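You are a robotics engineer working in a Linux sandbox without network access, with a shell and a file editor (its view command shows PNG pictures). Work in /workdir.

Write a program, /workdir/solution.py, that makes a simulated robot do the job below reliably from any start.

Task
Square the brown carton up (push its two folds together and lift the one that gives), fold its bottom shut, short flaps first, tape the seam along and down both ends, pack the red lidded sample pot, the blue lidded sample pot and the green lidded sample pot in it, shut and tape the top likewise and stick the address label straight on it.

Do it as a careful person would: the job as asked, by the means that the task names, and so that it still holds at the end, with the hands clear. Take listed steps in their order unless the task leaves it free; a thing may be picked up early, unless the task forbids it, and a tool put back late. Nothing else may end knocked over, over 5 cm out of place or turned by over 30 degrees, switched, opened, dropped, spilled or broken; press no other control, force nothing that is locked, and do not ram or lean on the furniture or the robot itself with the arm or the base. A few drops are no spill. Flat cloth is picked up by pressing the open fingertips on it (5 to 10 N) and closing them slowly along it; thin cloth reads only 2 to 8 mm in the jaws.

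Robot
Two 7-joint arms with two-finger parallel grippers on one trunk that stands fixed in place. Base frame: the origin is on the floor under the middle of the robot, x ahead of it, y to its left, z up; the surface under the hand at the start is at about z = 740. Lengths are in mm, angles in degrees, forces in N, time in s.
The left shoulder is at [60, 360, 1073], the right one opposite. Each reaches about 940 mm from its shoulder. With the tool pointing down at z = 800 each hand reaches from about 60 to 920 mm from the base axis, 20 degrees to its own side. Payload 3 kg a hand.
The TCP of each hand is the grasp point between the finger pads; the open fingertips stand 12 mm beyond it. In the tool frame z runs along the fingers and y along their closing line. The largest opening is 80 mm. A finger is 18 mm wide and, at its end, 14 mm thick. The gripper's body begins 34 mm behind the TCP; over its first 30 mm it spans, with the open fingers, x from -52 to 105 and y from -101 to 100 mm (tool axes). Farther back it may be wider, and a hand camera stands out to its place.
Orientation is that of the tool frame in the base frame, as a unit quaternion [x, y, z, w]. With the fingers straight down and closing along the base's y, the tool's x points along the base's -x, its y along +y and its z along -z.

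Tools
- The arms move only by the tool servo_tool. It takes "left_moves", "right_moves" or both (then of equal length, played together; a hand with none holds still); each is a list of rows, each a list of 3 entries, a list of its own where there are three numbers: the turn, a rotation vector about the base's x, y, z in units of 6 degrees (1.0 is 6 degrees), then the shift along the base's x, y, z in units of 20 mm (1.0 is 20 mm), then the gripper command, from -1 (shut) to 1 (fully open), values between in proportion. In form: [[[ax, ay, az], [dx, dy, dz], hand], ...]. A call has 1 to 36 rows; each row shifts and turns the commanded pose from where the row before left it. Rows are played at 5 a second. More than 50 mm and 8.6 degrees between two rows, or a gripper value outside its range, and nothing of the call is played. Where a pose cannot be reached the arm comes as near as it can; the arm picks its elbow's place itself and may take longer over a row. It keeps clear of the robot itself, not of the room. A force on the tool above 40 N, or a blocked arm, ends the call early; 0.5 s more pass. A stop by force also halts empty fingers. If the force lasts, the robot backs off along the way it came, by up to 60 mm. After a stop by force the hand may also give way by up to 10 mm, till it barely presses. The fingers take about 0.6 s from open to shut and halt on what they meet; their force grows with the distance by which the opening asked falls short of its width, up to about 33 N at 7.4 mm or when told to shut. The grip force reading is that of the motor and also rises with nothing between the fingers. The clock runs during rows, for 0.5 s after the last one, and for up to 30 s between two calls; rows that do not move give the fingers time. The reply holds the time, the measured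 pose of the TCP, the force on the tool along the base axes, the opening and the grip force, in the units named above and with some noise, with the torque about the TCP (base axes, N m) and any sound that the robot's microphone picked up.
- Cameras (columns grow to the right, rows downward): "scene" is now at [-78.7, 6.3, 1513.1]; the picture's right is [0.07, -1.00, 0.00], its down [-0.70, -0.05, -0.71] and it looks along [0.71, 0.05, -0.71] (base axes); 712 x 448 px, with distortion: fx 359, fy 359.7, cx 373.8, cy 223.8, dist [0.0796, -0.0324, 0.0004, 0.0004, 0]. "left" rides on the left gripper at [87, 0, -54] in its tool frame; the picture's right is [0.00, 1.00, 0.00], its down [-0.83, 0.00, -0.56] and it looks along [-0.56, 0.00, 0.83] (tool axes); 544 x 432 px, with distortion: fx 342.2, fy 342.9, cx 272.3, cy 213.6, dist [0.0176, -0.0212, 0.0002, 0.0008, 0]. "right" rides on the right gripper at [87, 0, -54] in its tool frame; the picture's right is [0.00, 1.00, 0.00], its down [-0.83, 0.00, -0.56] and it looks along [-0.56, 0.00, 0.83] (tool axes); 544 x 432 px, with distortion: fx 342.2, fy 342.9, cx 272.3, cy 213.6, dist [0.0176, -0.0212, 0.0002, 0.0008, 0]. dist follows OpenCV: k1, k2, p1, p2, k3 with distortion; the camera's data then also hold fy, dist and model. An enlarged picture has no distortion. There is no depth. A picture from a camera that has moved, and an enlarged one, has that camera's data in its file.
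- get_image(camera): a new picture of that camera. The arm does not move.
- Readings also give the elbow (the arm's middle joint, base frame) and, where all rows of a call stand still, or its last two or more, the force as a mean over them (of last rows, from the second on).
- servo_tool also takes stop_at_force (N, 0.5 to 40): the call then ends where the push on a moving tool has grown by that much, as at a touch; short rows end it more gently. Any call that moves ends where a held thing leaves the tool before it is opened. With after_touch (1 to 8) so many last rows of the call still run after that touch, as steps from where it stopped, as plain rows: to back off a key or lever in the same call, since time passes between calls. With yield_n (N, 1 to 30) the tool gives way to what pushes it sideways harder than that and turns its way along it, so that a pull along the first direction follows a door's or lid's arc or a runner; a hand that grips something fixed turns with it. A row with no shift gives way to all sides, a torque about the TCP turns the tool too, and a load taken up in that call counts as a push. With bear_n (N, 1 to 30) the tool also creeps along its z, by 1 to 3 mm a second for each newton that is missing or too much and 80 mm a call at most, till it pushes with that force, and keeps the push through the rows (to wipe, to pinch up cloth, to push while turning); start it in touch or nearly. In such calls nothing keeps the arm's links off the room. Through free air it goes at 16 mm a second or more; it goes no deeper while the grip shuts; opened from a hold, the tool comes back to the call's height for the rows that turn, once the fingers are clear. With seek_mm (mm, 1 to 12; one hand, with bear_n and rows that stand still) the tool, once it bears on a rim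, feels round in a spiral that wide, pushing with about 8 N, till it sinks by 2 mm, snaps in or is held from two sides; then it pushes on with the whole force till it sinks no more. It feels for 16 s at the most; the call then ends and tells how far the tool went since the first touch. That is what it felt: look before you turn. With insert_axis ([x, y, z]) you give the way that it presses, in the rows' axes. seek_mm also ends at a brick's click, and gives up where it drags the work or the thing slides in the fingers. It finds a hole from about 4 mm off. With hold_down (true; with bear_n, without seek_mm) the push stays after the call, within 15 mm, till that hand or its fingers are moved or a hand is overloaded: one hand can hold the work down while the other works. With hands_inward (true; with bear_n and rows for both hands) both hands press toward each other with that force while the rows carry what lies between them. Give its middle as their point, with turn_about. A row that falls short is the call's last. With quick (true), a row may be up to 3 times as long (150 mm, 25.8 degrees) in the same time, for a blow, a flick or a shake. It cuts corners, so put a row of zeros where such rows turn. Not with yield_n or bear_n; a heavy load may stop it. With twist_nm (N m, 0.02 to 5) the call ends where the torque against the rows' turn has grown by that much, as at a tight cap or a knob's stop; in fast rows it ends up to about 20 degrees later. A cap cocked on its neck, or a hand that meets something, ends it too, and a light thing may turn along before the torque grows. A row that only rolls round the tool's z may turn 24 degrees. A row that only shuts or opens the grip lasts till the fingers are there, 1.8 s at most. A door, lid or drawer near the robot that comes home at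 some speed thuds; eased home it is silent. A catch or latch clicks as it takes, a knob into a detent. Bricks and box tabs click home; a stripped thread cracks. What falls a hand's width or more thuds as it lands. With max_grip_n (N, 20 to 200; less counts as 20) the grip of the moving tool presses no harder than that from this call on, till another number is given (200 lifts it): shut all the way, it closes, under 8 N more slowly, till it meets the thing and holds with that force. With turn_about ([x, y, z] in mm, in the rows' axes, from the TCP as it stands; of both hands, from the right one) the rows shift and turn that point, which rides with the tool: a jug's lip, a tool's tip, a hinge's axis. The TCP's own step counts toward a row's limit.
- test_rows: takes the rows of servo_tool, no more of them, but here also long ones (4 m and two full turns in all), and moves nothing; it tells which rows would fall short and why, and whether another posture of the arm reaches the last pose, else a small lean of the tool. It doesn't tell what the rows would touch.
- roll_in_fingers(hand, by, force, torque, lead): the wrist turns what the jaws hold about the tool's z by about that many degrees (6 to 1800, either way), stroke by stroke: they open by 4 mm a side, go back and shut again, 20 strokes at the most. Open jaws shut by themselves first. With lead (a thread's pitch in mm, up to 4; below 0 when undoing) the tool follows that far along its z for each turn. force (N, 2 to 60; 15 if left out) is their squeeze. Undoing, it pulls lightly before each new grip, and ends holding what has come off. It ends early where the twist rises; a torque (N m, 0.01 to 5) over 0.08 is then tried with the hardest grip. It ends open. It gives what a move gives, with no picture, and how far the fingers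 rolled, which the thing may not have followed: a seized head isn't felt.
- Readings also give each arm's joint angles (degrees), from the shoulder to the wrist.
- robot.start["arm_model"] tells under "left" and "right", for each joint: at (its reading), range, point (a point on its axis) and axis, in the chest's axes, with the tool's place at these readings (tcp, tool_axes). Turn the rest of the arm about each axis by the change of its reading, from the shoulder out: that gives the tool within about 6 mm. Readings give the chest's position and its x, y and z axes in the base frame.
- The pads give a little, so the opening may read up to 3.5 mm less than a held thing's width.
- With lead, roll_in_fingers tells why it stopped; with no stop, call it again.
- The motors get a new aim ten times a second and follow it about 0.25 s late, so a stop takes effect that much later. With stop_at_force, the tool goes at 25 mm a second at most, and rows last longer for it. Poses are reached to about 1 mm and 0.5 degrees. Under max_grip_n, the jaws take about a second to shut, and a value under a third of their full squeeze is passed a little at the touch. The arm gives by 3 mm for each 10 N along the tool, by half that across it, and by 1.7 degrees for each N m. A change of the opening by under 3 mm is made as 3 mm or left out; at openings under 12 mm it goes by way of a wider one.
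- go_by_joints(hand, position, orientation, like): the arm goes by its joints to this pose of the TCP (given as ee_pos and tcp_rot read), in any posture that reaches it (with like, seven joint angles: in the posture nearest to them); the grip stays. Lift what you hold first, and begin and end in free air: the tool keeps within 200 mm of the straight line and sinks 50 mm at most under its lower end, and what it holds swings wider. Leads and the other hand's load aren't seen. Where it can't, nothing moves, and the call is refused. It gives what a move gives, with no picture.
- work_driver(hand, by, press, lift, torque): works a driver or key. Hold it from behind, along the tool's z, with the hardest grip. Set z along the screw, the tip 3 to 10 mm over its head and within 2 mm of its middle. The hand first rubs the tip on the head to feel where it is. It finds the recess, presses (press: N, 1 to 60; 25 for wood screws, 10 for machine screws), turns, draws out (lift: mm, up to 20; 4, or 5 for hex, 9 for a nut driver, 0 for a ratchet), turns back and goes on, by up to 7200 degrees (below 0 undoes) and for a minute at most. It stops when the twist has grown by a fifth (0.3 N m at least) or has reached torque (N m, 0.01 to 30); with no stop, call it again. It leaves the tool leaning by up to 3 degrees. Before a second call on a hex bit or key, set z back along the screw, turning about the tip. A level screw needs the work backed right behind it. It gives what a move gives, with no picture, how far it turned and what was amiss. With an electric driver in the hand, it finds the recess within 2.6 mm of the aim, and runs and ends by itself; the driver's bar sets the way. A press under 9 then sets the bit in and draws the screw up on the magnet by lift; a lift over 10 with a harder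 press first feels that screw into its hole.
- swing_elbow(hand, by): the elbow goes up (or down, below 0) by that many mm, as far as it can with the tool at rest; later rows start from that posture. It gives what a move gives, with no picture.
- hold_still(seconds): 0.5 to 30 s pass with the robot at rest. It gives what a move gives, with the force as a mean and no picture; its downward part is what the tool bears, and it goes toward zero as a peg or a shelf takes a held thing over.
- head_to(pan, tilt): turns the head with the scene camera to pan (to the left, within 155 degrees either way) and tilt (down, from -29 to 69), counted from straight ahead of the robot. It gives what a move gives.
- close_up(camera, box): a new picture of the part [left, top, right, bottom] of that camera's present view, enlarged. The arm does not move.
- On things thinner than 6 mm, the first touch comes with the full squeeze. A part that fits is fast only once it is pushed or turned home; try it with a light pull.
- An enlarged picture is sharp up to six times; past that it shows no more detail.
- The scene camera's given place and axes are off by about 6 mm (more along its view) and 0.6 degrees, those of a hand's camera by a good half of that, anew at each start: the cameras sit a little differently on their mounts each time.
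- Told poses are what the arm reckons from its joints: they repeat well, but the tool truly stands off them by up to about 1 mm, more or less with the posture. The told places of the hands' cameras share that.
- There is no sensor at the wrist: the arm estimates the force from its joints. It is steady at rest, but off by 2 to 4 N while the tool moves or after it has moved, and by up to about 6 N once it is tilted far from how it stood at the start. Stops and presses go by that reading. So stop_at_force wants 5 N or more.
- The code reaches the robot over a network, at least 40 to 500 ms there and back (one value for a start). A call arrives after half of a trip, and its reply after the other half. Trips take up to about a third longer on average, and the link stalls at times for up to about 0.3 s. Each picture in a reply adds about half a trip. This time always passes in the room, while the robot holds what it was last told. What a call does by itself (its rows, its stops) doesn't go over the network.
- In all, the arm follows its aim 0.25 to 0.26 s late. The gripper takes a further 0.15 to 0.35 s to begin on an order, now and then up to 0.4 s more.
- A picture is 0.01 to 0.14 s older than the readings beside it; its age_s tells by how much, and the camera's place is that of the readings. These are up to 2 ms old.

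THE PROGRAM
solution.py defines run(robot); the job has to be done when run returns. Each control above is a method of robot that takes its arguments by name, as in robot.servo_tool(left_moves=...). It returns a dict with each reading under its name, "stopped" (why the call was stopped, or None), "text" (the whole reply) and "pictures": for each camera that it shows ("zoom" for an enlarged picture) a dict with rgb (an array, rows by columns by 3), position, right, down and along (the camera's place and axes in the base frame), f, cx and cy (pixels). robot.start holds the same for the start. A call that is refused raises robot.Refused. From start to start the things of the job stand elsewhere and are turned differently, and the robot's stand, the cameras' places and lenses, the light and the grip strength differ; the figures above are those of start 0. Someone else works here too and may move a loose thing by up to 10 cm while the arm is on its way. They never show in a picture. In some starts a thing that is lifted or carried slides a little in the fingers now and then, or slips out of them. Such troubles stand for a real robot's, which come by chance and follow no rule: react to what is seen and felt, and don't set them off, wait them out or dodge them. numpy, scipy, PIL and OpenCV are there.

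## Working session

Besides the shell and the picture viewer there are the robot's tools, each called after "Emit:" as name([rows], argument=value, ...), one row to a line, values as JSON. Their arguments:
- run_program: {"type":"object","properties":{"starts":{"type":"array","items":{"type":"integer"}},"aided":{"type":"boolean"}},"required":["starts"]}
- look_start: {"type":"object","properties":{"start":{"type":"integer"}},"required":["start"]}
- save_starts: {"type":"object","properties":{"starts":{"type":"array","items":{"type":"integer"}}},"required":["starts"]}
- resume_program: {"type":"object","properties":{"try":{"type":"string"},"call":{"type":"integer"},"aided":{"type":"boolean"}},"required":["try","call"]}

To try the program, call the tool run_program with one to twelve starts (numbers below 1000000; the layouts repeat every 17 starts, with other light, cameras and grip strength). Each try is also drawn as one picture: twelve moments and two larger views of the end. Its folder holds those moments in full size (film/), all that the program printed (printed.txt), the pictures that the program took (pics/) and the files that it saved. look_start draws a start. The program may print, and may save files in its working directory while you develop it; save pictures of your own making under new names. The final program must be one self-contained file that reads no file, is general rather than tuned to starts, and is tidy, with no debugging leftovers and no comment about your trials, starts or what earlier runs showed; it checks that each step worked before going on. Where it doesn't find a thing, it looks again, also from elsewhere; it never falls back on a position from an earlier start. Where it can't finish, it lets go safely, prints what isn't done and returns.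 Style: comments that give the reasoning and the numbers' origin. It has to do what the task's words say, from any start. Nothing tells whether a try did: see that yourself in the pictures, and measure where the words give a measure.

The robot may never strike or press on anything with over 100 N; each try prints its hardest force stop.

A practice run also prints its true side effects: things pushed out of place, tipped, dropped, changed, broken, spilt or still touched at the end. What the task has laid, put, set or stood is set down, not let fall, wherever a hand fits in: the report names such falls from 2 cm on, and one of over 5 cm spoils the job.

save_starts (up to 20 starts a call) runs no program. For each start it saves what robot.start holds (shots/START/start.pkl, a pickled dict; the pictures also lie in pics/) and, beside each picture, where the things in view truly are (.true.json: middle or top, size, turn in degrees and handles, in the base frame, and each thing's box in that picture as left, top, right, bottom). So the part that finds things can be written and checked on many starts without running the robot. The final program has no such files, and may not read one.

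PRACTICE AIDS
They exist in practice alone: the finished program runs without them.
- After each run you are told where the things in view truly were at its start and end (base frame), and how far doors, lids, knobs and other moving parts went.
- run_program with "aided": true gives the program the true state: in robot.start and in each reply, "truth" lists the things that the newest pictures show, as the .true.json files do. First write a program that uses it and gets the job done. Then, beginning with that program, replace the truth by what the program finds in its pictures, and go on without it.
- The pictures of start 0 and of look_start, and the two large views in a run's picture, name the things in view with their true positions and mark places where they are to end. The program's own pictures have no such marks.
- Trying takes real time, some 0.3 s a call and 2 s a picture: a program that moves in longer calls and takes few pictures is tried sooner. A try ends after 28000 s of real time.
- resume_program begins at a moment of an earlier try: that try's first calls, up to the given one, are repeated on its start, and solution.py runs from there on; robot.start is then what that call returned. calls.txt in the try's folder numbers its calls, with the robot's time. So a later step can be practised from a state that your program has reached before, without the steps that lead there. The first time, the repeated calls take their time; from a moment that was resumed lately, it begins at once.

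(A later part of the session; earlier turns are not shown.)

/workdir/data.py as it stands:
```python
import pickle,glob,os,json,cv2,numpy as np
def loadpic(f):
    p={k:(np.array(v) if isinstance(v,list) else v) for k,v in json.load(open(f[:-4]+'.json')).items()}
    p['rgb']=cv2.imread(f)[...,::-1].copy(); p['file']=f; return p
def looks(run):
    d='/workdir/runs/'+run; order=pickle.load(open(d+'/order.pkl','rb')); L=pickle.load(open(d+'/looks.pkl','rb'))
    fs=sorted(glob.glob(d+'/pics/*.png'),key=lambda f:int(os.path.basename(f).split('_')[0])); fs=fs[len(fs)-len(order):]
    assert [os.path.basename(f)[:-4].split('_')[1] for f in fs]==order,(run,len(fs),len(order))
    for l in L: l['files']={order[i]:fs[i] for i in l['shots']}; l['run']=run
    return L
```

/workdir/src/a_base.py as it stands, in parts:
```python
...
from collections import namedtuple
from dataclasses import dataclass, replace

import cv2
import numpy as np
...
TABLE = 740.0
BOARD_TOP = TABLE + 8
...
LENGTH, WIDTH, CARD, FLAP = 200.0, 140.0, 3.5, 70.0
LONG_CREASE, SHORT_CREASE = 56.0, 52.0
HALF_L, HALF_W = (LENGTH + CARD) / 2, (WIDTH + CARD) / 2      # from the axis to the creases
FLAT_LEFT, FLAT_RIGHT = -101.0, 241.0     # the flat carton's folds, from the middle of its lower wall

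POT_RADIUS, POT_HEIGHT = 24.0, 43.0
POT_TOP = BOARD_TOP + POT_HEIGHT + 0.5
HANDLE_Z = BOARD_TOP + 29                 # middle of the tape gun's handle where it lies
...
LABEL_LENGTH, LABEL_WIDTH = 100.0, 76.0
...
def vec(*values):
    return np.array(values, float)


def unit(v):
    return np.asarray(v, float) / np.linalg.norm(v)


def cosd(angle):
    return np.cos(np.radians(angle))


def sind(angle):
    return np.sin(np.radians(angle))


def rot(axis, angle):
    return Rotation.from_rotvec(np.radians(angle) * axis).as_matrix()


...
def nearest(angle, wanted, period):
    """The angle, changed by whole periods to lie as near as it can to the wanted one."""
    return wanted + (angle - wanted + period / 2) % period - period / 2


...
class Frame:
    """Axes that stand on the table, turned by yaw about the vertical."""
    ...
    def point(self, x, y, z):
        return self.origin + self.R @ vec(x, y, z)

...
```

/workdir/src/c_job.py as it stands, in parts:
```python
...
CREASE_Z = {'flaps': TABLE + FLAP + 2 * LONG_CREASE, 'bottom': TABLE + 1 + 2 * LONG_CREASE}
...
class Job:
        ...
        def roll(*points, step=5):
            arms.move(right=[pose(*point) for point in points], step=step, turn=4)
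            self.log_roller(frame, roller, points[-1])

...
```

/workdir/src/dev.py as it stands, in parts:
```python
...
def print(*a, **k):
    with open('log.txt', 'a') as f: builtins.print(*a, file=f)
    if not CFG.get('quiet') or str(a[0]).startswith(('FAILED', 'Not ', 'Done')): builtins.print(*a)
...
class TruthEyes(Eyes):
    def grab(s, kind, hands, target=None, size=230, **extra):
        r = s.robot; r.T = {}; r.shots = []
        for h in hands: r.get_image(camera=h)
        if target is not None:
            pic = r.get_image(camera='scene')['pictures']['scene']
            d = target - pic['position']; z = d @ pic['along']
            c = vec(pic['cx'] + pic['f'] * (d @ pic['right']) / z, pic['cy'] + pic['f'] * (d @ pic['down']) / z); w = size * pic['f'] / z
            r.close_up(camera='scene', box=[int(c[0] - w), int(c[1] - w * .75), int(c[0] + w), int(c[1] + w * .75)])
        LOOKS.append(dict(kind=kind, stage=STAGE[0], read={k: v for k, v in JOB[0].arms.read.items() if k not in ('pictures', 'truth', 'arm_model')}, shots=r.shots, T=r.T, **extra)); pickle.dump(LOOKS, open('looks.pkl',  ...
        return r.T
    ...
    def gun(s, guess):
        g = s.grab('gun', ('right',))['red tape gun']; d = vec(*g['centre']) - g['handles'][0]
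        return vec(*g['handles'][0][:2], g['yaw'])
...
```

```bash
cd /workdir && cat > src/b_eyes.py <<'P'

# ------------------------------------------------------------------------------------------ shapes

# A box or, if round, a cylinder about its third axis. The axes are half extents, as columns.
Solid = namedtuple('Solid', 'centre axes colour round', defaults=(None, False))


def block(frame, centre, size, colour=None, round=False):
    return Solid(frame.point(*centre), frame.R * vec(*size) / 2, colour, round)


@dataclass
class Thing:
    """Something that stands on the table. Its freedoms are the fields that pictures have to tell."""
    x: float
    y: float
    yaw: float = 0.0

    freedoms = ('x', 'y', 'yaw')

    def frame(self, z=TABLE):
        return Frame((self.x, self.y, z), self.yaw)

    def apart(self, other):
        return np.hypot(self.x - other.x, self.y - other.y)


class Board(Thing):
    """The blue board under the pots and the tape gun."""

    def solids(self):
        return [block(self.frame(), (0, 0, 4), (320, 230, 8), 'blue')]


class Label(Thing):
    """The label, heading into the feeder that it juts out of, on their board."""

    def solids(self):
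        frame = self.frame(BOARD_TOP)
        return [block(frame, (0, 0, 75.5), (LABEL_LENGTH, LABEL_WIDTH, 0.2), 'white'),
                block(frame, (33, 0, 37.5), (118, 120, 75)),
                block(frame, (17, 0, -4), (180, 150, 8), 'blue')]


class Gun(Thing):
    """The tape gun lying on its side, from the middle of its handle toward its head."""

    def solids(self):
        frame = self.frame(HANDLE_Z)
        return [block(frame, (0, 0, 0), (140, 22, 32), 'red'),
                block(frame, (132.5, 26, 5), (108, 108, 50), round=True)]


@dataclass
class Pot(Thing):
    colour: str = ''

    freedoms = ('x', 'y')

    def solids(self):
        frame = self.frame(POT_TOP)
        return [block(frame, (0, 0, -6), (2 * POT_RADIUS, 2 * POT_RADIUS, 12), self.colour, round=True)]


@dataclass
class Carton(Thing):
    """Placed by the middle of the face that it rests on and the heading of its length (on end: of its axis)."""
    rests_on: str = 'side'   # 'side' (a long wall), 'flaps' (bottom up), 'end' (a short wall) or 'bottom'
    shear: float = 90.0      # angle between its long and short walls, 2 when flat
    far: float = 0.0         # the four upper flaps, named for yaw 0: 0 stands straight, 90 is shut
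    near: float = 0.0
    left: float = 0.0
    right: float = 0.0

    @property
    def freedoms(self):
        flaps = ('far', 'near', 'left', 'right') if self.rests_on in ('flaps', 'bottom') else ()
        return ('x', 'y', 'yaw', 'shear') + flaps

    def solids(self):
        across = WIDTH * vec(cosd(self.shear), sind(self.shear), 0)
        corners = np.array([-X * LENGTH / 2, X * LENGTH / 2, X * LENGTH / 2 + across, -X * LENGTH / 2 + across])
        if self.rests_on == 'side':
            axes, height = np.column_stack([X, Z, -Y]), CARD
        else:
            corners -= across / 2
            axes = rot(Y, 90) if self.rests_on == 'end' else np.eye(3)
            height = LENGTH / 2 + CARD if self.rests_on == 'end' else CREASE_Z[self.rests_on] - LONG_CREASE - TABLE
        frame = self.frame(TABLE + height)
        lower = 90 * (self.rests_on == 'bottom')
        panels = []
        for index, upper in enumerate((self.right, self.far, self.left, self.near)):
            along = (corners[(index + 1) % 4] - corners[index]) / 2
            out = np.cross(unit(along), Z)
            middle = corners[index] + along + out * CARD / 2
            crease, spare = ((LONG_CREASE, G['sl']), (SHORT_CREASE, G['ss']))[index % 2]
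            panels.append((middle, along + unit(along) * G['wl' if index % 2 == 0 else 'ws'], out, Z * (crease + G['wh'])))
            for end, angle in ((1, upper), (-1, lower)):
                reach = end * Z * cosd(angle) - out * sind(angle)
                panels.append((middle + end * crease * Z + reach * (G['fl' if index % 2 == 0 else 'fs'] + G['f0']) / 2, along + unit(along) * spare,
                               np.cross(reach, unit(along)), reach * (G['fl' if index % 2 == 0 else 'fs'] - G['f0']) / 2))
        R = frame.R @ axes
        return [Solid(frame.origin + R @ middle, R @ np.column_stack([along, normal * CARD / 2, up]), 'brown')
                for middle, along, normal, up in panels]


G = dict(sl=1.0, ss=-1.0, wl=0.0, ws=0.0, wh=0.0, fl=71.0, fs=71.0, f0=0.0)


def hidden(points, eye, solids):
    """Which of the points a solid hides from the eye. Solids are shrunk by 0.3 mm to spare their own edges."""
    found = np.zeros(len(points), bool)
    for solid in solids:
        sizes = np.linalg.norm(solid.axes, axis=0)
        inverse = np.linalg.inv(solid.axes * np.maximum(sizes - 0.3, 0.01) / sizes).T
        start, ray = (points - solid.centre) @ inverse, (eye - points) @ inverse + 1e-9
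        enter, leave = np.sort([(-1 - start) / ray, (1 - start) / ray], axis=0)
        if solid.round:
            a, b, c = ((p[:, :2] * q[:, :2]).sum(1) for p, q in ((ray, ray), (start, ray), (start, start)))
            root = np.sqrt(np.maximum(b * b - a * (c - 1), 0))
            enter[:, 0], leave[:, 0] = (-b - root) / a, (-b + root) / a
        found |= np.maximum(enter.max(1), 0) < leave.min(1)
    return found


class Marks:
    """Points on a shape's edges (with their directions) or faces, which follow the shape as it changes."""

    def __init__(self, solids, spacing, faces=False):
        marks = []
        for index, solid in enumerate(solids):
            counts = np.round(2 * np.linalg.norm(solid.axes, axis=0) / spacing).astype(int)
            for at, way in (self._on_faces if faces else self._on_edges)(solid, counts):
                marks.append((index, at, way))
        self.index, self.at, self.way = (np.array(column) for column in zip(*marks))

    @staticmethod
    def _spread(count):
        return (np.arange(count) + 0.5) / count * 2 - 1 if count else ()

    def _on_edges(self, solid, counts):
        if solid.round:
            for angle in 180 * self._spread(3 * counts[0]):
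                for z in (-1, 1):
                    yield (cosd(angle), sind(angle), z), (-sind(angle), cosd(angle), 0)
            return
        for axis in range(3):
            for a, b, c in product(self._spread(counts[axis]), (-1, 1), (-1, 1)):
                yield np.roll((a, b, c), axis), np.eye(3)[axis]

    def _on_faces(self, solid, counts):
        for axis in (2,) if solid.round else range(3):
            for a, b, c in product((-1, 1), *(self._spread(counts[(axis + k) % 3]) for k in (1, 2))):
                if not solid.round or np.hypot(b, c) < 0.95:
                    yield np.roll((a, b, c), axis), X

    def on(self, solids):
        centres, axes = (np.array([solid[k] for solid in solids])[self.index] for k in (0, 1))
        ways = np.einsum('nij,nj->ni', axes, self.way)
        return centres + np.einsum('nij,nj->ni', axes, self.at), ways / np.linalg.norm(ways, axis=1)[:, None]


# ---------------------------------------------------------------------------------------- pictures

class View:
    """A picture without lens distortion, its edges and colours, and the camera that took it."""

    BINS = 8

    def __init__(self, camera, picture, mount):
        self.camera, self.mount = camera, mount
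        self.eye = np.array(picture['position'], float)
        self.axes = np.array([picture[name] for name in ('right', 'down', 'along')], float)
        self.focal = vec(picture['f'], picture.get('fy') or picture['f'])
        self.centre = vec(picture['cx'], picture['cy'])
        rgb = np.ascontiguousarray(picture['rgb'], np.uint8)
        if picture.get('dist') is not None:
            lens = np.array([[self.focal[0], 0, self.centre[0]], [0, self.focal[1], self.centre[1]], [0, 0, 1]])
            rgb = cv2.undistort(rgb, lens, np.array(picture['dist'], float))
        self.rgb, self.size = rgb, vec(*rgb.shape[1::-1])
        self.lab = cv2.GaussianBlur(cv2.cvtColor(rgb.astype(np.float32) / 255, cv2.COLOR_RGB2Lab), (0, 0), 0.8)
        dx, dy = (cv2.Sobel(self.lab, cv2.CV_32F, *order, scale=1 / 8) for order in ((1, 0), (0, 1)))
        # Products of the colour gradients: they give the contrast across any direction.
        self.slopes = cv2.GaussianBlur(np.dstack([(dx * dx).sum(2), (dx * dy).sum(2), (dy * dy).sum(2)]), (0, 0), 0.6)
        # Most of a picture is plain, so a low quantile of the contrast measures its grain.
        self.grain = max(np.sqrt(np.percentile(self.slopes[..., 0] + self.slopes[..., 2], 25)), 0.3)
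        self._distances, self._maps = None, {}

    def local(self, points):
        """Points in the camera's axes, corrected for how it sits on its mount."""
        seen = (points - self.eye) @ self.axes.T - self.mount[:3]
        return seen - np.cross(np.radians(self.mount[3:]), seen)

    def pixels(self, seen):
        return self.centre + self.focal * seen[..., :2] / np.maximum(seen[..., 2:], 1)

    def project(self, points):
        return self.pixels(self.local(points))

    def normals(self, points, ways):
        along = self.project(points + ways) - self.project(points)
        return along[:, ::-1] * (1, -1) / (np.linalg.norm(along, axis=1)[:, None] + 1e-9)

    def inside(self, pixels):
        u, v = pixels[..., 0], pixels[..., 1]
        return (u > 5) & (v > 5) & (u < self.size[0] - 6) & (v < self.size[1] - 6)

    def edge_map(self, blur):
        """For each direction, how much nearer a pixel is to such an edge than its surroundings are."""
        if self._distances is None:
            xx, xy, yy = cv2.split(self.slopes)
            angle, contrast = np.arctan2(2 * xy, xx - yy) / 2, np.sqrt(xx + yy) / self.grain * 20
            dx, dy = (np.int16(contrast * part) for part in (np.cos(angle), np.sin(angle)))
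            edges = cv2.Canny(dx, dy, 40, 70, L2gradient=True) > 0
            self._distances = [
                cv2.distanceTransform(np.uint8(~edges | (abs(nearest(np.degrees(angle), way, 180) - way) > 20)),
                                      cv2.DIST_L2, 3) for way in np.arange(self.BINS) * 180 / self.BINS]
        if blur not in self._maps:
            near = [np.exp(-0.5 * (np.minimum(distance, 99) / blur) ** 2) for distance in self._distances]
            self._maps[blur] = np.array([m - 0.7 * cv2.blur(m, (8 * blur + 9,) * 2) for m in near])
        return self._maps[blur]

    def colour_map(self, colour):
        """From 0 to 1, how much each pixel has that colour."""
        if colour not in self._maps:
            light, a, b = cv2.split(self.lab)
            chroma = np.hypot(a, b)
            if colour == 'white':
                match = np.clip((light - 55) / 15, 0, 1) * np.clip((20 - chroma) / 8, 0, 1)
            else:
                hue, spread, least = COLOURS[colour]
                off = abs(nearest(np.degrees(np.arctan2(b, a)), hue, 360) - hue)
                match = np.clip((spread - off) / 10, 0, 1) * np.clip((chroma - least) / 6, 0, 1)
            self._maps[colour] = match
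        return self._maps[colour]

    def edges_near(self, pixels, normals, blur):
        """How far along its normal each pixel is from an edge that runs its way, and how sure that is."""
        reach = int(2.5 * blur + 2)
        shifts = np.arange(-reach, reach + 1)
        at = np.float32(pixels[:, None] + shifts[:, None] * normals[:, None])
        xx, xy, yy = np.moveaxis(cv2.remap(self.slopes, at[..., 0], at[..., 1], cv2.INTER_LINEAR), 2, 0)
        u, v = normals[:, :1], normals[:, 1:]
        across = np.maximum(u * u * xx + 2 * u * v * xy + v * v * yy, 0)
        contrast = np.sqrt(across) / self.grain
        before, here, after = contrast[:, :-2], contrast[:, 1:-1], contrast[:, 2:]
        peak = (here > before) & (here >= after)
        offsets = shifts[1:-1] + peak * (after - before) / (2 * np.maximum(2 * here - before - after, 1e-6))
        aligned = (across / (xx + yy + 1e-9))[:, 1:-1] ** 6
        weights = peak * aligned * here ** 2 / (here ** 2 + 9) * np.exp(-0.5 * (offsets / blur) ** 2)
        total = weights.sum(1)
        return (weights * offsets).sum(1) / (total + 1e-9), np.minimum(total, 1)


# Hue, its allowed spread and least chroma in CIE Lab.
COLOURS = {'brown': (78, 28, 12), 'blue': (275, 35, 10), 'red': (25, 32, 16), 'green': (145, 35, 12)}
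CAMERAS = ('left', 'right', 'scene')


def fitness(thing, views, places, turns, blur_mm, fixed=()):
    """How well the thing matches the views when shifted to each of the places and turned by each turn."""
    solids = thing.solids()
    size = max(np.linalg.norm(solid.axes) for solid in solids)
    edges, faces = Marks(solids, size / 6), Marks(solids, size / 4, faces=True)
    shifts = np.column_stack([places - (thing.x, thing.y), np.zeros(len(places))])
    pivot = vec(thing.x, thing.y, 0)
    colours = np.array([solid.colour or '' for solid in solids])[faces.index]
    score = np.zeros((len(turns), len(places)))
    for view in views:
        moved = np.float32(view.local(pivot + shifts) - view.local(pivot))[:, None]
        blur = int(np.clip(round(blur_mm * view.focal[0] / np.linalg.norm(solids[0].centre - view.eye)), 1, 12))
        for marks in (edges, faces):
            points, ways = marks.on(solids)
            shown = ~hidden(points, view.eye, solids + list(fixed))
            if marks is faces:
                shown &= colours != ''
            if not shown.any():
                continue
            if marks is faces:
                names, layer = np.unique(colours[shown], return_inverse=True)
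                maps = np.array([view.colour_map(name) for name in names]) * 0.4
            else:
                maps = view.edge_map(blur)
            for row, turn in enumerate(turns):
                R = rot(Z, turn)
                turned = (points[shown] - pivot) @ R.T + pivot
                if marks is edges:
                    u, v = view.normals(turned, ways[shown] @ R.T).T
                    layer = np.round(np.arctan2(v, u) / np.pi * view.BINS).astype(int) % view.BINS
                pixels = view.pixels(np.float32(view.local(turned)) + moved)
                inside = view.inside(pixels)
                u, v = np.moveaxis((pixels + 0.5).astype(np.int32) * inside[..., None], 2, 0)
                score[row] += (maps[layer, v, u] * inside).mean(1)
    return score / len(views)


class Eyes:
    """Finds things by fitting their edges to pictures, and learns on the way how the cameras sit."""

    def __init__(self, robot):
        self.robot = robot
        self.mounts = np.zeros((len(CAMERAS), 6))
        # The stated errors of the cameras' places and axes, as an information matrix.
        errors = np.array([[3, 3, 4, .3, .3, .3]] * 2 + [[5, 5, 9, .5, .5, .5]])
        self.known = np.diag(errors.ravel() ** -2.0)

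    def view(self, camera, picture):
        return View(camera, picture, self.mounts[CAMERAS.index(camera)])

    def refine(self, things, views, blurs=(3, 3, 2, 2, 1.5, 1.5, 1, 1, 1), learn=False):
        """Pulls the things' edges onto the nearest edges in the views (Gauss-Newton, with the search
        narrowing). Returns the things and the share of each one's edges that were found."""
        things = list(things)
        free = [(index, name) for index, thing in enumerate(things) for name in thing.freedoms]
        size = len(free) + self.mounts.size
        mounts = self.mounts.copy()
        marks = [Marks(thing.solids(), 9 if isinstance(thing, Carton) else 4) for thing in things]
        for blur in blurs:
            shapes = [thing.solids() for thing in things]
            normal, pull = np.zeros((size, size)), np.zeros(size)
            found, sought = np.zeros(len(things)), np.zeros(len(things))
            for index, thing in enumerate(things):
                points, ways = marks[index].on(shapes[index])
                nudged = {column: marks[index].on(replace(thing, **{name: getattr(thing, name) + 0.1}).solids())[0]
                          for column, (owner, name) in enumerate(free) if owner == index}
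                for view in views:
                    pixels = view.project(points)
                    shown = view.inside(pixels)
                    shown[shown] = ~hidden(points[shown], view.eye, sum(shapes, []))
                    if shown.sum() < 5:
                        continue
                    pixels, normals = pixels[shown], view.normals(points[shown], ways[shown])
                    scale = max(1.0, view.focal[0] / 700)
                    offsets, weights = view.edges_near(pixels, normals, blur * scale)
                    slopes = np.zeros((len(pixels), size))
                    for column, others in nudged.items():
                        slopes[:, column] = ((view.project(others[shown]) - pixels) * normals).sum(1) / 0.1
                    seen, first = view.local(points[shown]), len(free) + 6 * CAMERAS.index(view.camera)
                    for k, change in enumerate([*np.eye(3), *(np.cross(np.radians(axis), seen) for axis in np.eye(3))]):
                        slopes[:, first + k] = ((view.pixels(seen - 0.1 * change) - pixels) * normals).sum(1) / 0.1
                    found[index] += weights.sum()
                    sought[index] += len(weights)
                    # Neighbouring marks err alike, so a view counts as no more than 25 readings good to a pixel.
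                    weights = weights * min(0.3, 25 / len(weights)) / scale ** 2
                    normal += slopes.T @ (slopes * weights[:, None])
                    pull += slopes.T @ (offsets * weights)
            normal += np.diag([0.02] * len(free) + [0] * self.mounts.size)
            normal[len(free):, len(free):] += self.known
            pull[len(free):] -= self.known @ (self.mounts - mounts).ravel()
            step = np.linalg.solve(normal, pull)
            for (index, name), change in zip(free, step):
                things[index] = replace(things[index], **{name: getattr(things[index], name) + change})
            self.mounts += step[len(free):].reshape(self.mounts.shape)
        self.last = self.mounts.copy()
        if learn:
            self.known = np.linalg.inv(np.linalg.inv(normal)[len(free):, len(free):])
        else:
            self.mounts[:] = mounts
        return things, found / np.maximum(sought, 1)
P
python3 - <<'P'
s=open('/workdir/src/a_base.py').read()
s=s.replace("from dataclasses import dataclass, replace\n","from dataclasses import dataclass, replace\nfrom itertools import product\n")
s=s.replace("FLAT_LEFT, FLAT_RIGHT =","CREASE_Z = {'flaps': TABLE + 71 + 2 * LONG_CREASE, 'bottom': TABLE + CARD / 2 + 2 * LONG_CREASE}\nFLAT_LEFT, FLAT_RIGHT =").replace("LONG_CREASE, SHORT_CREASE = 56.0, 52.0","LONG_CREASE, SHORT_CREASE = 55.5, 51.75")
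open('/workdir/src/a_base.py','w').write(s)
P
cat > vis.py <<'P'
from data import *
exec(open('/workdir/src/a_base.py').read()+open('/workdir/src/b_eyes.py').read())
np.set_printoptions(precision=1, suppress=True, linewidth=200)
def views(E,l,cams=('left','right','zoom')): return [E.view('scene' if c=='zoom' else c,loadpic(l['files'][c])) for c in cams if c in l['files']]
def tcarton(t):
    if 'flaps' not in t: return Carton(**t)
    f=(90,)*4 if t['rests_on']=='end' else t['flaps']
    return Carton(t['x'],t['y'],t['yaw'],t['rests_on'],t['shear'],*f)
def tthings(T):
    o={}
    if 'sample board' in T: b=T['sample board']; o['board']=Board(*b['centre'][:2],b['yaw']+90)
    if 'address label' in T: b=T['address label']; o['label']=Label(*b['centre'][:2],b['yaw']+90)
    if 'red tape gun' in T: b=T['red tape gun']; o['gun']=Gun(*b['handles'][0][:2],b['yaw'])
    for c in('red','blue','green'):
        if c+' lidded sample pot' in T: o[c]=Pot(*T[c+' lidded sample pot']['centre'][:2],0,c)
    return o
def draw(v,things,k=2,crop=True,sp=2.5):
    im=cv2.resize(v.rgb[...,::-1],None,fx=k,fy=k,interpolation=cv2.INTER_CUBIC); al=[]
    S=sum([t.solids() for t in things],[])
    for t in things:
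        s=t.solids(); p,w=Marks(s,sp).on(s); p=p[~hidden(p,v.eye,S)]; px=v.project(p); px=px[v.inside(px)]; al.append(px)
        for u in (px+.5)*k-.5: cv2.circle(im,(int(u[0]*8),int(u[1]*8)),5,(255,0,255),-1,cv2.LINE_AA,3)
    al=np.concatenate(al)
    if crop and len(al): a=np.maximum(al.min(0)-12,0).astype(int)*k; b=(al.max(0)+12).astype(int)*k; im=im[a[1]:b[1],a[0]:b[0]]
    return im
def sheet(ims,cols,w,out='/workdir/v/m.png'):
    ims=[cv2.resize(i,None,fx=min(w/i.shape[1],w/i.shape[0]),fy=min(w/i.shape[1],w/i.shape[0]),interpolation=cv2.INTER_AREA) for i in ims]; rows=[]
    for k in range(0,len(ims),cols):
        r=ims[k:k+cols]; H=max(i.shape[0] for i in r); r=[np.pad(i,((0,H-i.shape[0]),(0,w+1-i.shape[1]),(0,0))) for i in r]
        rows.append(np.hstack(r+[r[0]*0]*(cols-len(r))))
    cv2.imwrite(out,np.vstack(rows))
def sc(c): return ' '.join('%.1f'%getattr(c,n) for n in c.freedoms)
P
cat > t1.py <<'P'
from vis import *
import time
L=looks('056_start1'); E=Eyes(None)
V=sum([views(E,l) for l in L[:5]],[]); th=tthings(L[0]['T']); c=tcarton(L[4]['true'])
t=time.time(); out,q=E.refine([c,*th.values()],V,(5,5,4,4,3,3,2,2,1.5,1.5,1,1,1),learn=True); print(time.time()-t,q,E.mounts,[v.grain for v in V[:3]])
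for a,b in zip([c,*th.values()],out): print(sc(a),'|',sc(b))
sheet([draw(V[i],out,3) for i in (3,4)],2,950)
for l in L[5:]:
    if l['kind']=='carton':
        c=tcarton(l['true']); V=views(E,l); o,q=E.refine([c],V,learn=True); print(l['stage'][:15],sc(c),'|',np.array([getattr(o[0],n)-getattr(c,n) for n in c.freedoms]),q*100)
print(E.mounts*[1,1,1,10,10,10])
P
python3 t1.py
```

```text
2.7360873222351074 [0.4 0.7 0.5 0.4 0.7 0.7 0.8] [[  1.4  -0.7  -6.3  -0.4  -0.2  -0. ]
 [  2.4  -0.9   0.8   0.1   0.2   0.1]
 [ -0.6   3.3 -10.1  -0.1   0.3  -0.4]] [np.float32(0.5204761), np.float32(0.35999718), np.float32(0.41342753)]
714.0 65.0 -94.0 2.0 | 713.9 66.2 -94.3 2.8
709.0 -311.0 -6.0 | 708.9 -312.3 -5.9
689.0 310.0 7.0 | 688.8 312.4 7.4
603.0 -358.0 -6.0 | 598.5 -358.8 -4.8
594.0 -214.0 | 593.0 -214.9
673.0 -222.0 | 673.0 -223.6
752.0 -230.0 | 752.3 -231.4
slide the carto 577.0 90.0 -90.3 2.0 | [-0.   2.2 -0.2  0.2] [45.9]
square the cart 577.0 41.0 -90.6 34.2 | [ 0.2 -0.5  0.1  0.3] [40.6]
set the folds 577.0 -13.0 -90.6 80.2 | [-0.3  0.3  0.2  0.1] [47.7]
stand the carto 602.5 10.2 90.3 87.7 0.0 0.0 0.1 0.0 | [ 0.1 -0.1 -0.1 -0.  -1.3  0.2 -0.1 -1.9] [37.2]
fold the short  602.3 9.5 90.3 88.5 90.4 88.9 0.1 0.0 | [-0.5  0.1  0.1 -0.1  0.8  0.   0.1 -2.4] [39.]
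turn the carton 607.0 11.6 -0.1 87.7 88.8 90.4 0.0 -0.1 | [ 0.1 -0.7 -0.  -0.7 -1.2 -0.5 -1.5  0.4] [41.6]
fold the long b 614.8 2.5 1.4 91.4 90.1 90.3 90.3 90.3 | [-1.1 -0.3  0.1  0.6 -0.4 -0.1 -0.7 -2.8] [30.8]
tape the bottom 615.5 2.5 1.4 91.4 90.1 90.3 90.3 90.3 | [-0.5  0.1 -0.   0.1 -0.  -6.8 -1.9 -2.3] [36.7]
turn the carton 648.0 10.0 1.7 90.0 | [-0.4  1.6 -0.   0.2] [40.7]
turn the carton 604.5 8.0 1.1 88.5 0.6 0.1 1.4 1.4 | [-0.   0.2 -0.   0.  -1.3 -0.2 -0.4  0.6] [42.5]
open the top fl 603.2 8.2 1.4 88.6 -53.3 -57.2 -62.7 -64.8 | [ 0.   0.2 -0.  -0.2  2.  -0.3 -1.7  0. ] [50.8]
pack the pots 603.2 8.2 1.4 88.6 -53.3 -57.2 -62.7 -64.8 | [-0.2  0.5 -0.1  0.1  1.5 -0.2 -1.5 -0.4] [49.5]
fold the short  602.5 8.0 -0.6 88.6 71.2 69.5 -62.6 -64.7 | [-0.1  0.6 -0.   0.2 -1.1 -2.7 -1.5 -0.5] [48.9]
fold the long t 603.0 1.0 1.1 88.9 90.0 90.0 90.3 90.3 | [-0.4  0.2  0.  -0.1  0.   2.3  1.2 -1. ] [37.]
tape the top 603.4 2.2 1.4 89.0 90.0 90.0 90.3 90.3 | [-0.6  0.4  0.1 -0.6 -0.  -9.3  3.6 -0.5] [43.2]
stick the label 603.8 2.8 1.4 88.6 89.9 89.9 90.3 90.3 | [-0.6 -0.   0.2 -0.6  0.4 -7.1  4.9 -5.6] [44.]
push the carton 657.2 2.9 1.3 88.7 89.9 89.9 90.3 90.3 | [ -0.2  -0.    0.2  -0.4   0.4 -10.2   3.9  -6.2] [45.9]
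[[ 1.1 -1.  -6.  -4.4 -1.5  0. ]
 [ 2.5 -1.2  1.1  0.5  1.6  1. ]
 [-0.6  4.6 -8.9 -0.7  3.2 -4.3]]
```

View /workdir/v/m.png

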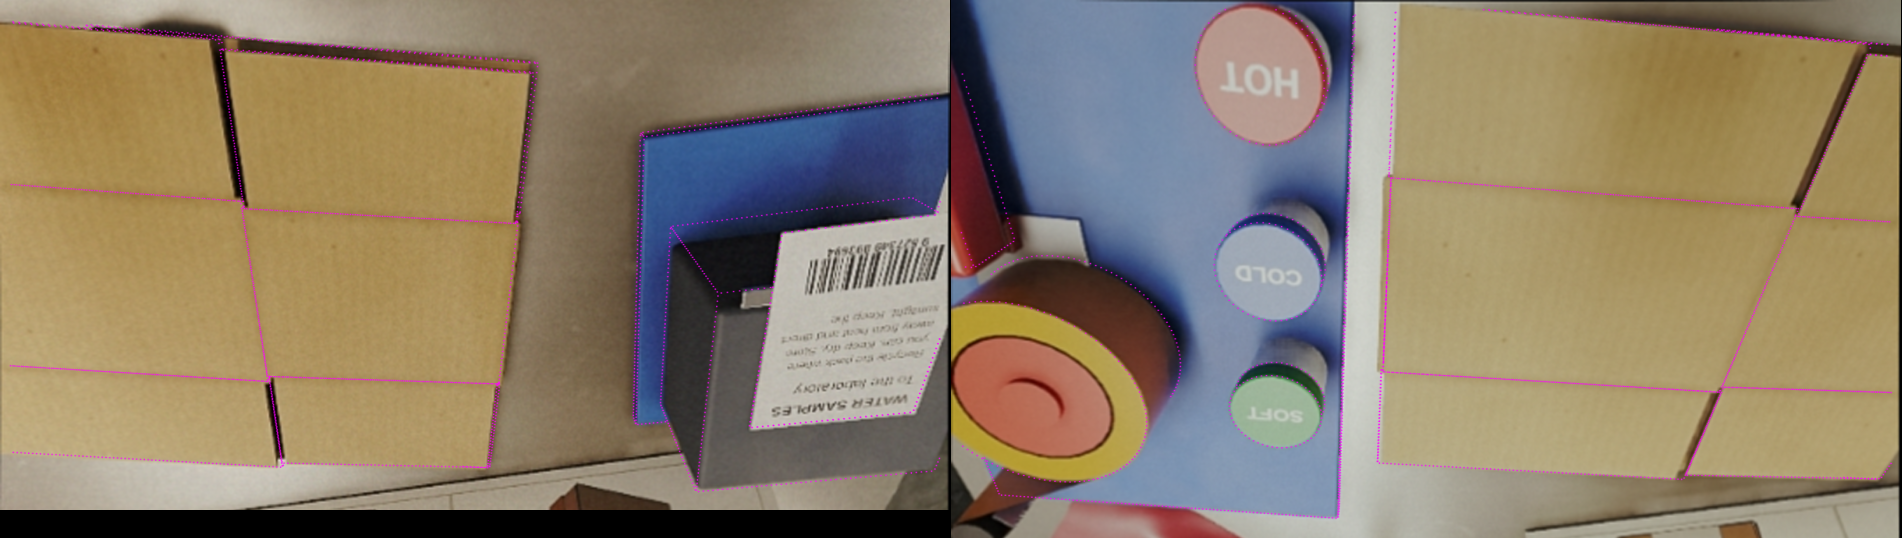

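```bash
cd /workdir; ls; wc -l src/*; cat src/a_base.py
```

```text
card.py
cfg.json
data.py
dry.py
ex.py
fit.py
fit2.py
fit3.py
fit4.py
kin.py
lay.py
lg
lib.py
lm
mk
mont.py
pics
room.py
room2.py
rp
runs
s2.py
scan.py
shots
solution.py
src
start0
t1.py
tik.py
v
vis.py
  199 src/a_base.py
  359 src/b_eyes.py
  549 src/c_job.py
  129 src/dev.py
 1236 total
"""Squares a flat carton, tapes its bottom, packs three pots, tapes its top and labels it.

Lengths are in mm, angles in degrees, forces in N.
"""
from collections import namedtuple
from dataclasses import dataclass, replace
from itertools import product

import cv2
import numpy as np
from scipy.spatial.transform import Rotation

X, Y, Z = np.eye(3)
SIDE = {'left': 1, 'right': -1}      # sign of y on each hand's own side

TABLE = 740.0
BOARD_TOP = TABLE + 8

# The carton, as measured: inside length and width, card thickness, flap height, and the distance
# of the flaps' creases from the middle of the walls (the short flaps fold in under the long ones).
LENGTH, WIDTH, CARD, FLAP = 200.0, 140.0, 3.5, 70.0
LONG_CREASE, SHORT_CREASE = 55.5, 51.75
HALF_L, HALF_W = (LENGTH + CARD) / 2, (WIDTH + CARD) / 2      # from the axis to the creases
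CREASE_Z = {'flaps': TABLE + 71 + 2 * LONG_CREASE, 'bottom': TABLE + CARD / 2 + 2 * LONG_CREASE}
FLAT_LEFT, FLAT_RIGHT = -101.0, 241.0     # the flat carton's folds, from the middle of its lower wall

POT_RADIUS, POT_HEIGHT = 24.0, 43.0
POT_TOP = BOARD_TOP + POT_HEIGHT + 0.5
HANDLE_Z = BOARD_TOP + 29                 # middle of the tape gun's handle where it lies
FEEDER_TOP = BOARD_TOP + 75
LABEL_LENGTH, LABEL_WIDTH = 100.0, 76.0

# The gripper: the fingertips stand TIP beyond the TCP and are 2 * FINGER wide and THICK thick.
TIP, FINGER, THICK = 12.5, 9.0, 14.0
CAMERA_AT = np.array([87.0, 0, -54])


class Failed(Exception):
    """A step did not go as planned."""


# ---------------------------------------------------------------------------------------- geometry

def vec(*values):
    return np.array(values, float)


def unit(v):
    return np.asarray(v, float) / np.linalg.norm(v)


def cosd(angle):
    return np.cos(np.radians(angle))


def sind(angle):
    return np.sin(np.radians(angle))


def rot(axis, angle):
    return Rotation.from_rotvec(np.radians(angle) * axis).as_matrix()


def turn_of(R):
    """Rotation vector in degrees."""
    return np.degrees(Rotation.from_matrix(R).as_rotvec())


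def nearest(angle, wanted, period):
    """The angle, changed by whole periods to lie as near as it can to the wanted one."""
    return wanted + (angle - wanted + period / 2) % period - period / 2


def steps(first, last, step):
    return np.linspace(first, last, max(2, int(np.ceil(abs(last - first) / step)) + 1))


def down(camera):
    """Fingers straight down, with the hand camera (the tool's x) on the given level side."""
    return np.column_stack([camera, np.cross(-Z, camera), -Z])


def leaning(side, angle, camera):
    """As down(), with the wrist leaning to the left (side 1) or right (side -1)."""
    return rot(X, -side * angle) @ down(camera)


DOWN = down(-X)

# A waypoint of the TCP; what is left out stays as it was.
Pose = namedtuple('Pose', 'p R gap', defaults=(None, None, None))


class Frame:
    """Axes that stand on the table, turned by yaw about the vertical."""

    def __init__(self, origin, yaw):
        self.origin, self.R = np.asarray(origin, float), rot(Z, yaw)

    def point(self, x, y, z):
        return self.origin + self.R @ vec(x, y, z)

    def tips(self, at, R, gap, x=0.0, y=0.0):
        """The pose that brings the point (x, y) of the fingertips' plane to a place in this frame."""
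        R = self.R @ R
        return Pose(self.point(*at) - R @ vec(x, y, TIP), R, gap)


def shifted(pose, by):
    return pose._replace(p=pose.p + by)


# -------------------------------------------------------------------------------------------- arms

class Arms:
    """Moves the hands through waypoints and keeps track of what they were last told."""

    def __init__(self, robot):
        self.robot = robot
        self.read = robot.start
        self.sounds = []
        self.aim = {hand: Pose(self.place(hand), self.attitude(hand), 80.0) for hand in SIDE}

    def place(self, hand):
        return np.array(self.read[hand + '_ee_pos'], float)

    def attitude(self, hand):
        return Rotation.from_quat(self.read[hand + '_tcp_rot']).as_matrix()

    def force(self, hand):
        return np.array(self.read[hand + '_force'], float)

    def gap(self, hand):
        return self.read[hand + '_finger_gap']

    def call(self, tool, **arguments):
        self.read = getattr(self.robot, tool)(**arguments)
        for line in self.read['text'].split('\n'):
            if line.startswith('heard:'):
                self.sounds += [sound.strip() for sound in line[6:].split(',')]
        return self.read

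    def adopt(self, hand):
        """Takes the measured pose for the commanded one, as the robot does after a stop."""
        self.aim[hand] = Pose(self.place(hand), self.attitude(hand), self.aim[hand].gap)

    def move(self, step=40, turn=8, may_stop=False, **arguments):
        """Plays left= and/or right= (a Pose or a list of them) in rows of at most step mm and turn
        degrees. Returns whether the robot stopped early, which is an error unless may_stop is set."""
        paths = {hand: arguments.pop(hand) for hand in SIDE if hand in arguments}
        paths = {hand: [path] if isinstance(path, Pose) else path for hand, path in paths.items()}
        aim, rows = dict(self.aim), {hand: [] for hand in paths}
        for index in range(max(map(len, paths.values()))):
            goals = {}
            for hand, path in paths.items():
                given = path[index] if index < len(path) else Pose()
                goals[hand] = Pose(*(old if new is None else new for old, new in zip(aim[hand], given)))
            count = max(self._rows_needed(aim[hand], goals[hand], step, turn) for hand in paths)
            for hand in paths:
                rows[hand] += self._rows(aim[hand], goals[hand], count)
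            aim.update(goals)
        for first in range(0, max(map(len, rows.values())), 36):
            batch = {hand + '_moves': rows[hand][first:first + 36] for hand in paths}
            reply = self.call('servo_tool', **batch, **arguments)
            short = 'short by' in reply['text']
            if reply['stopped'] or short:
                for hand in paths:
                    self.aim[hand] = aim[hand]
                    self.adopt(hand)
                if short or not may_stop:
                    raise Failed(reply['stopped'] or 'a pose was out of reach')
                return True
        self.aim = aim
        return False

    def both(self, pose, values, **arguments):
        """Moves both hands through pose(side, value) for each of the values."""
        paths = {hand: [pose(side, *np.atleast_1d(value)) for value in values] for hand, side in SIDE.items()}
        return self.move(**paths, **arguments)

    def nudge(self, hand, by, **arguments):
        return self.move(**{hand: shifted(self.aim[hand], by)}, **arguments)

    @staticmethod
    def _rows_needed(start, goal, step, turn):
        angle = np.linalg.norm(turn_of(goal.R @ DOWN.T) - turn_of(start.R @ DOWN.T))
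        return max(1, int(np.ceil(max(np.linalg.norm(goal.p - start.p) / step, angle / turn) - 1e-6)))

    @staticmethod
    def _rows(start, goal, count):
        # Attitudes are blended as turns away from DOWN, so the wrist always rolls through the middle
        # of its range and never the other way round into its stop.
        turns = np.linspace(turn_of(start.R @ DOWN.T), turn_of(goal.R @ DOWN.T), count + 1)
        attitudes = Rotation.from_rotvec(np.radians(turns))
        turns = np.degrees((attitudes[1:] * attitudes[:-1].inv()).as_rotvec())
        shift = (goal.p - start.p) / count
        return [[(turn / 6).tolist(), (shift / 20).tolist(), goal.gap / 40 - 1] for turn in turns]
```

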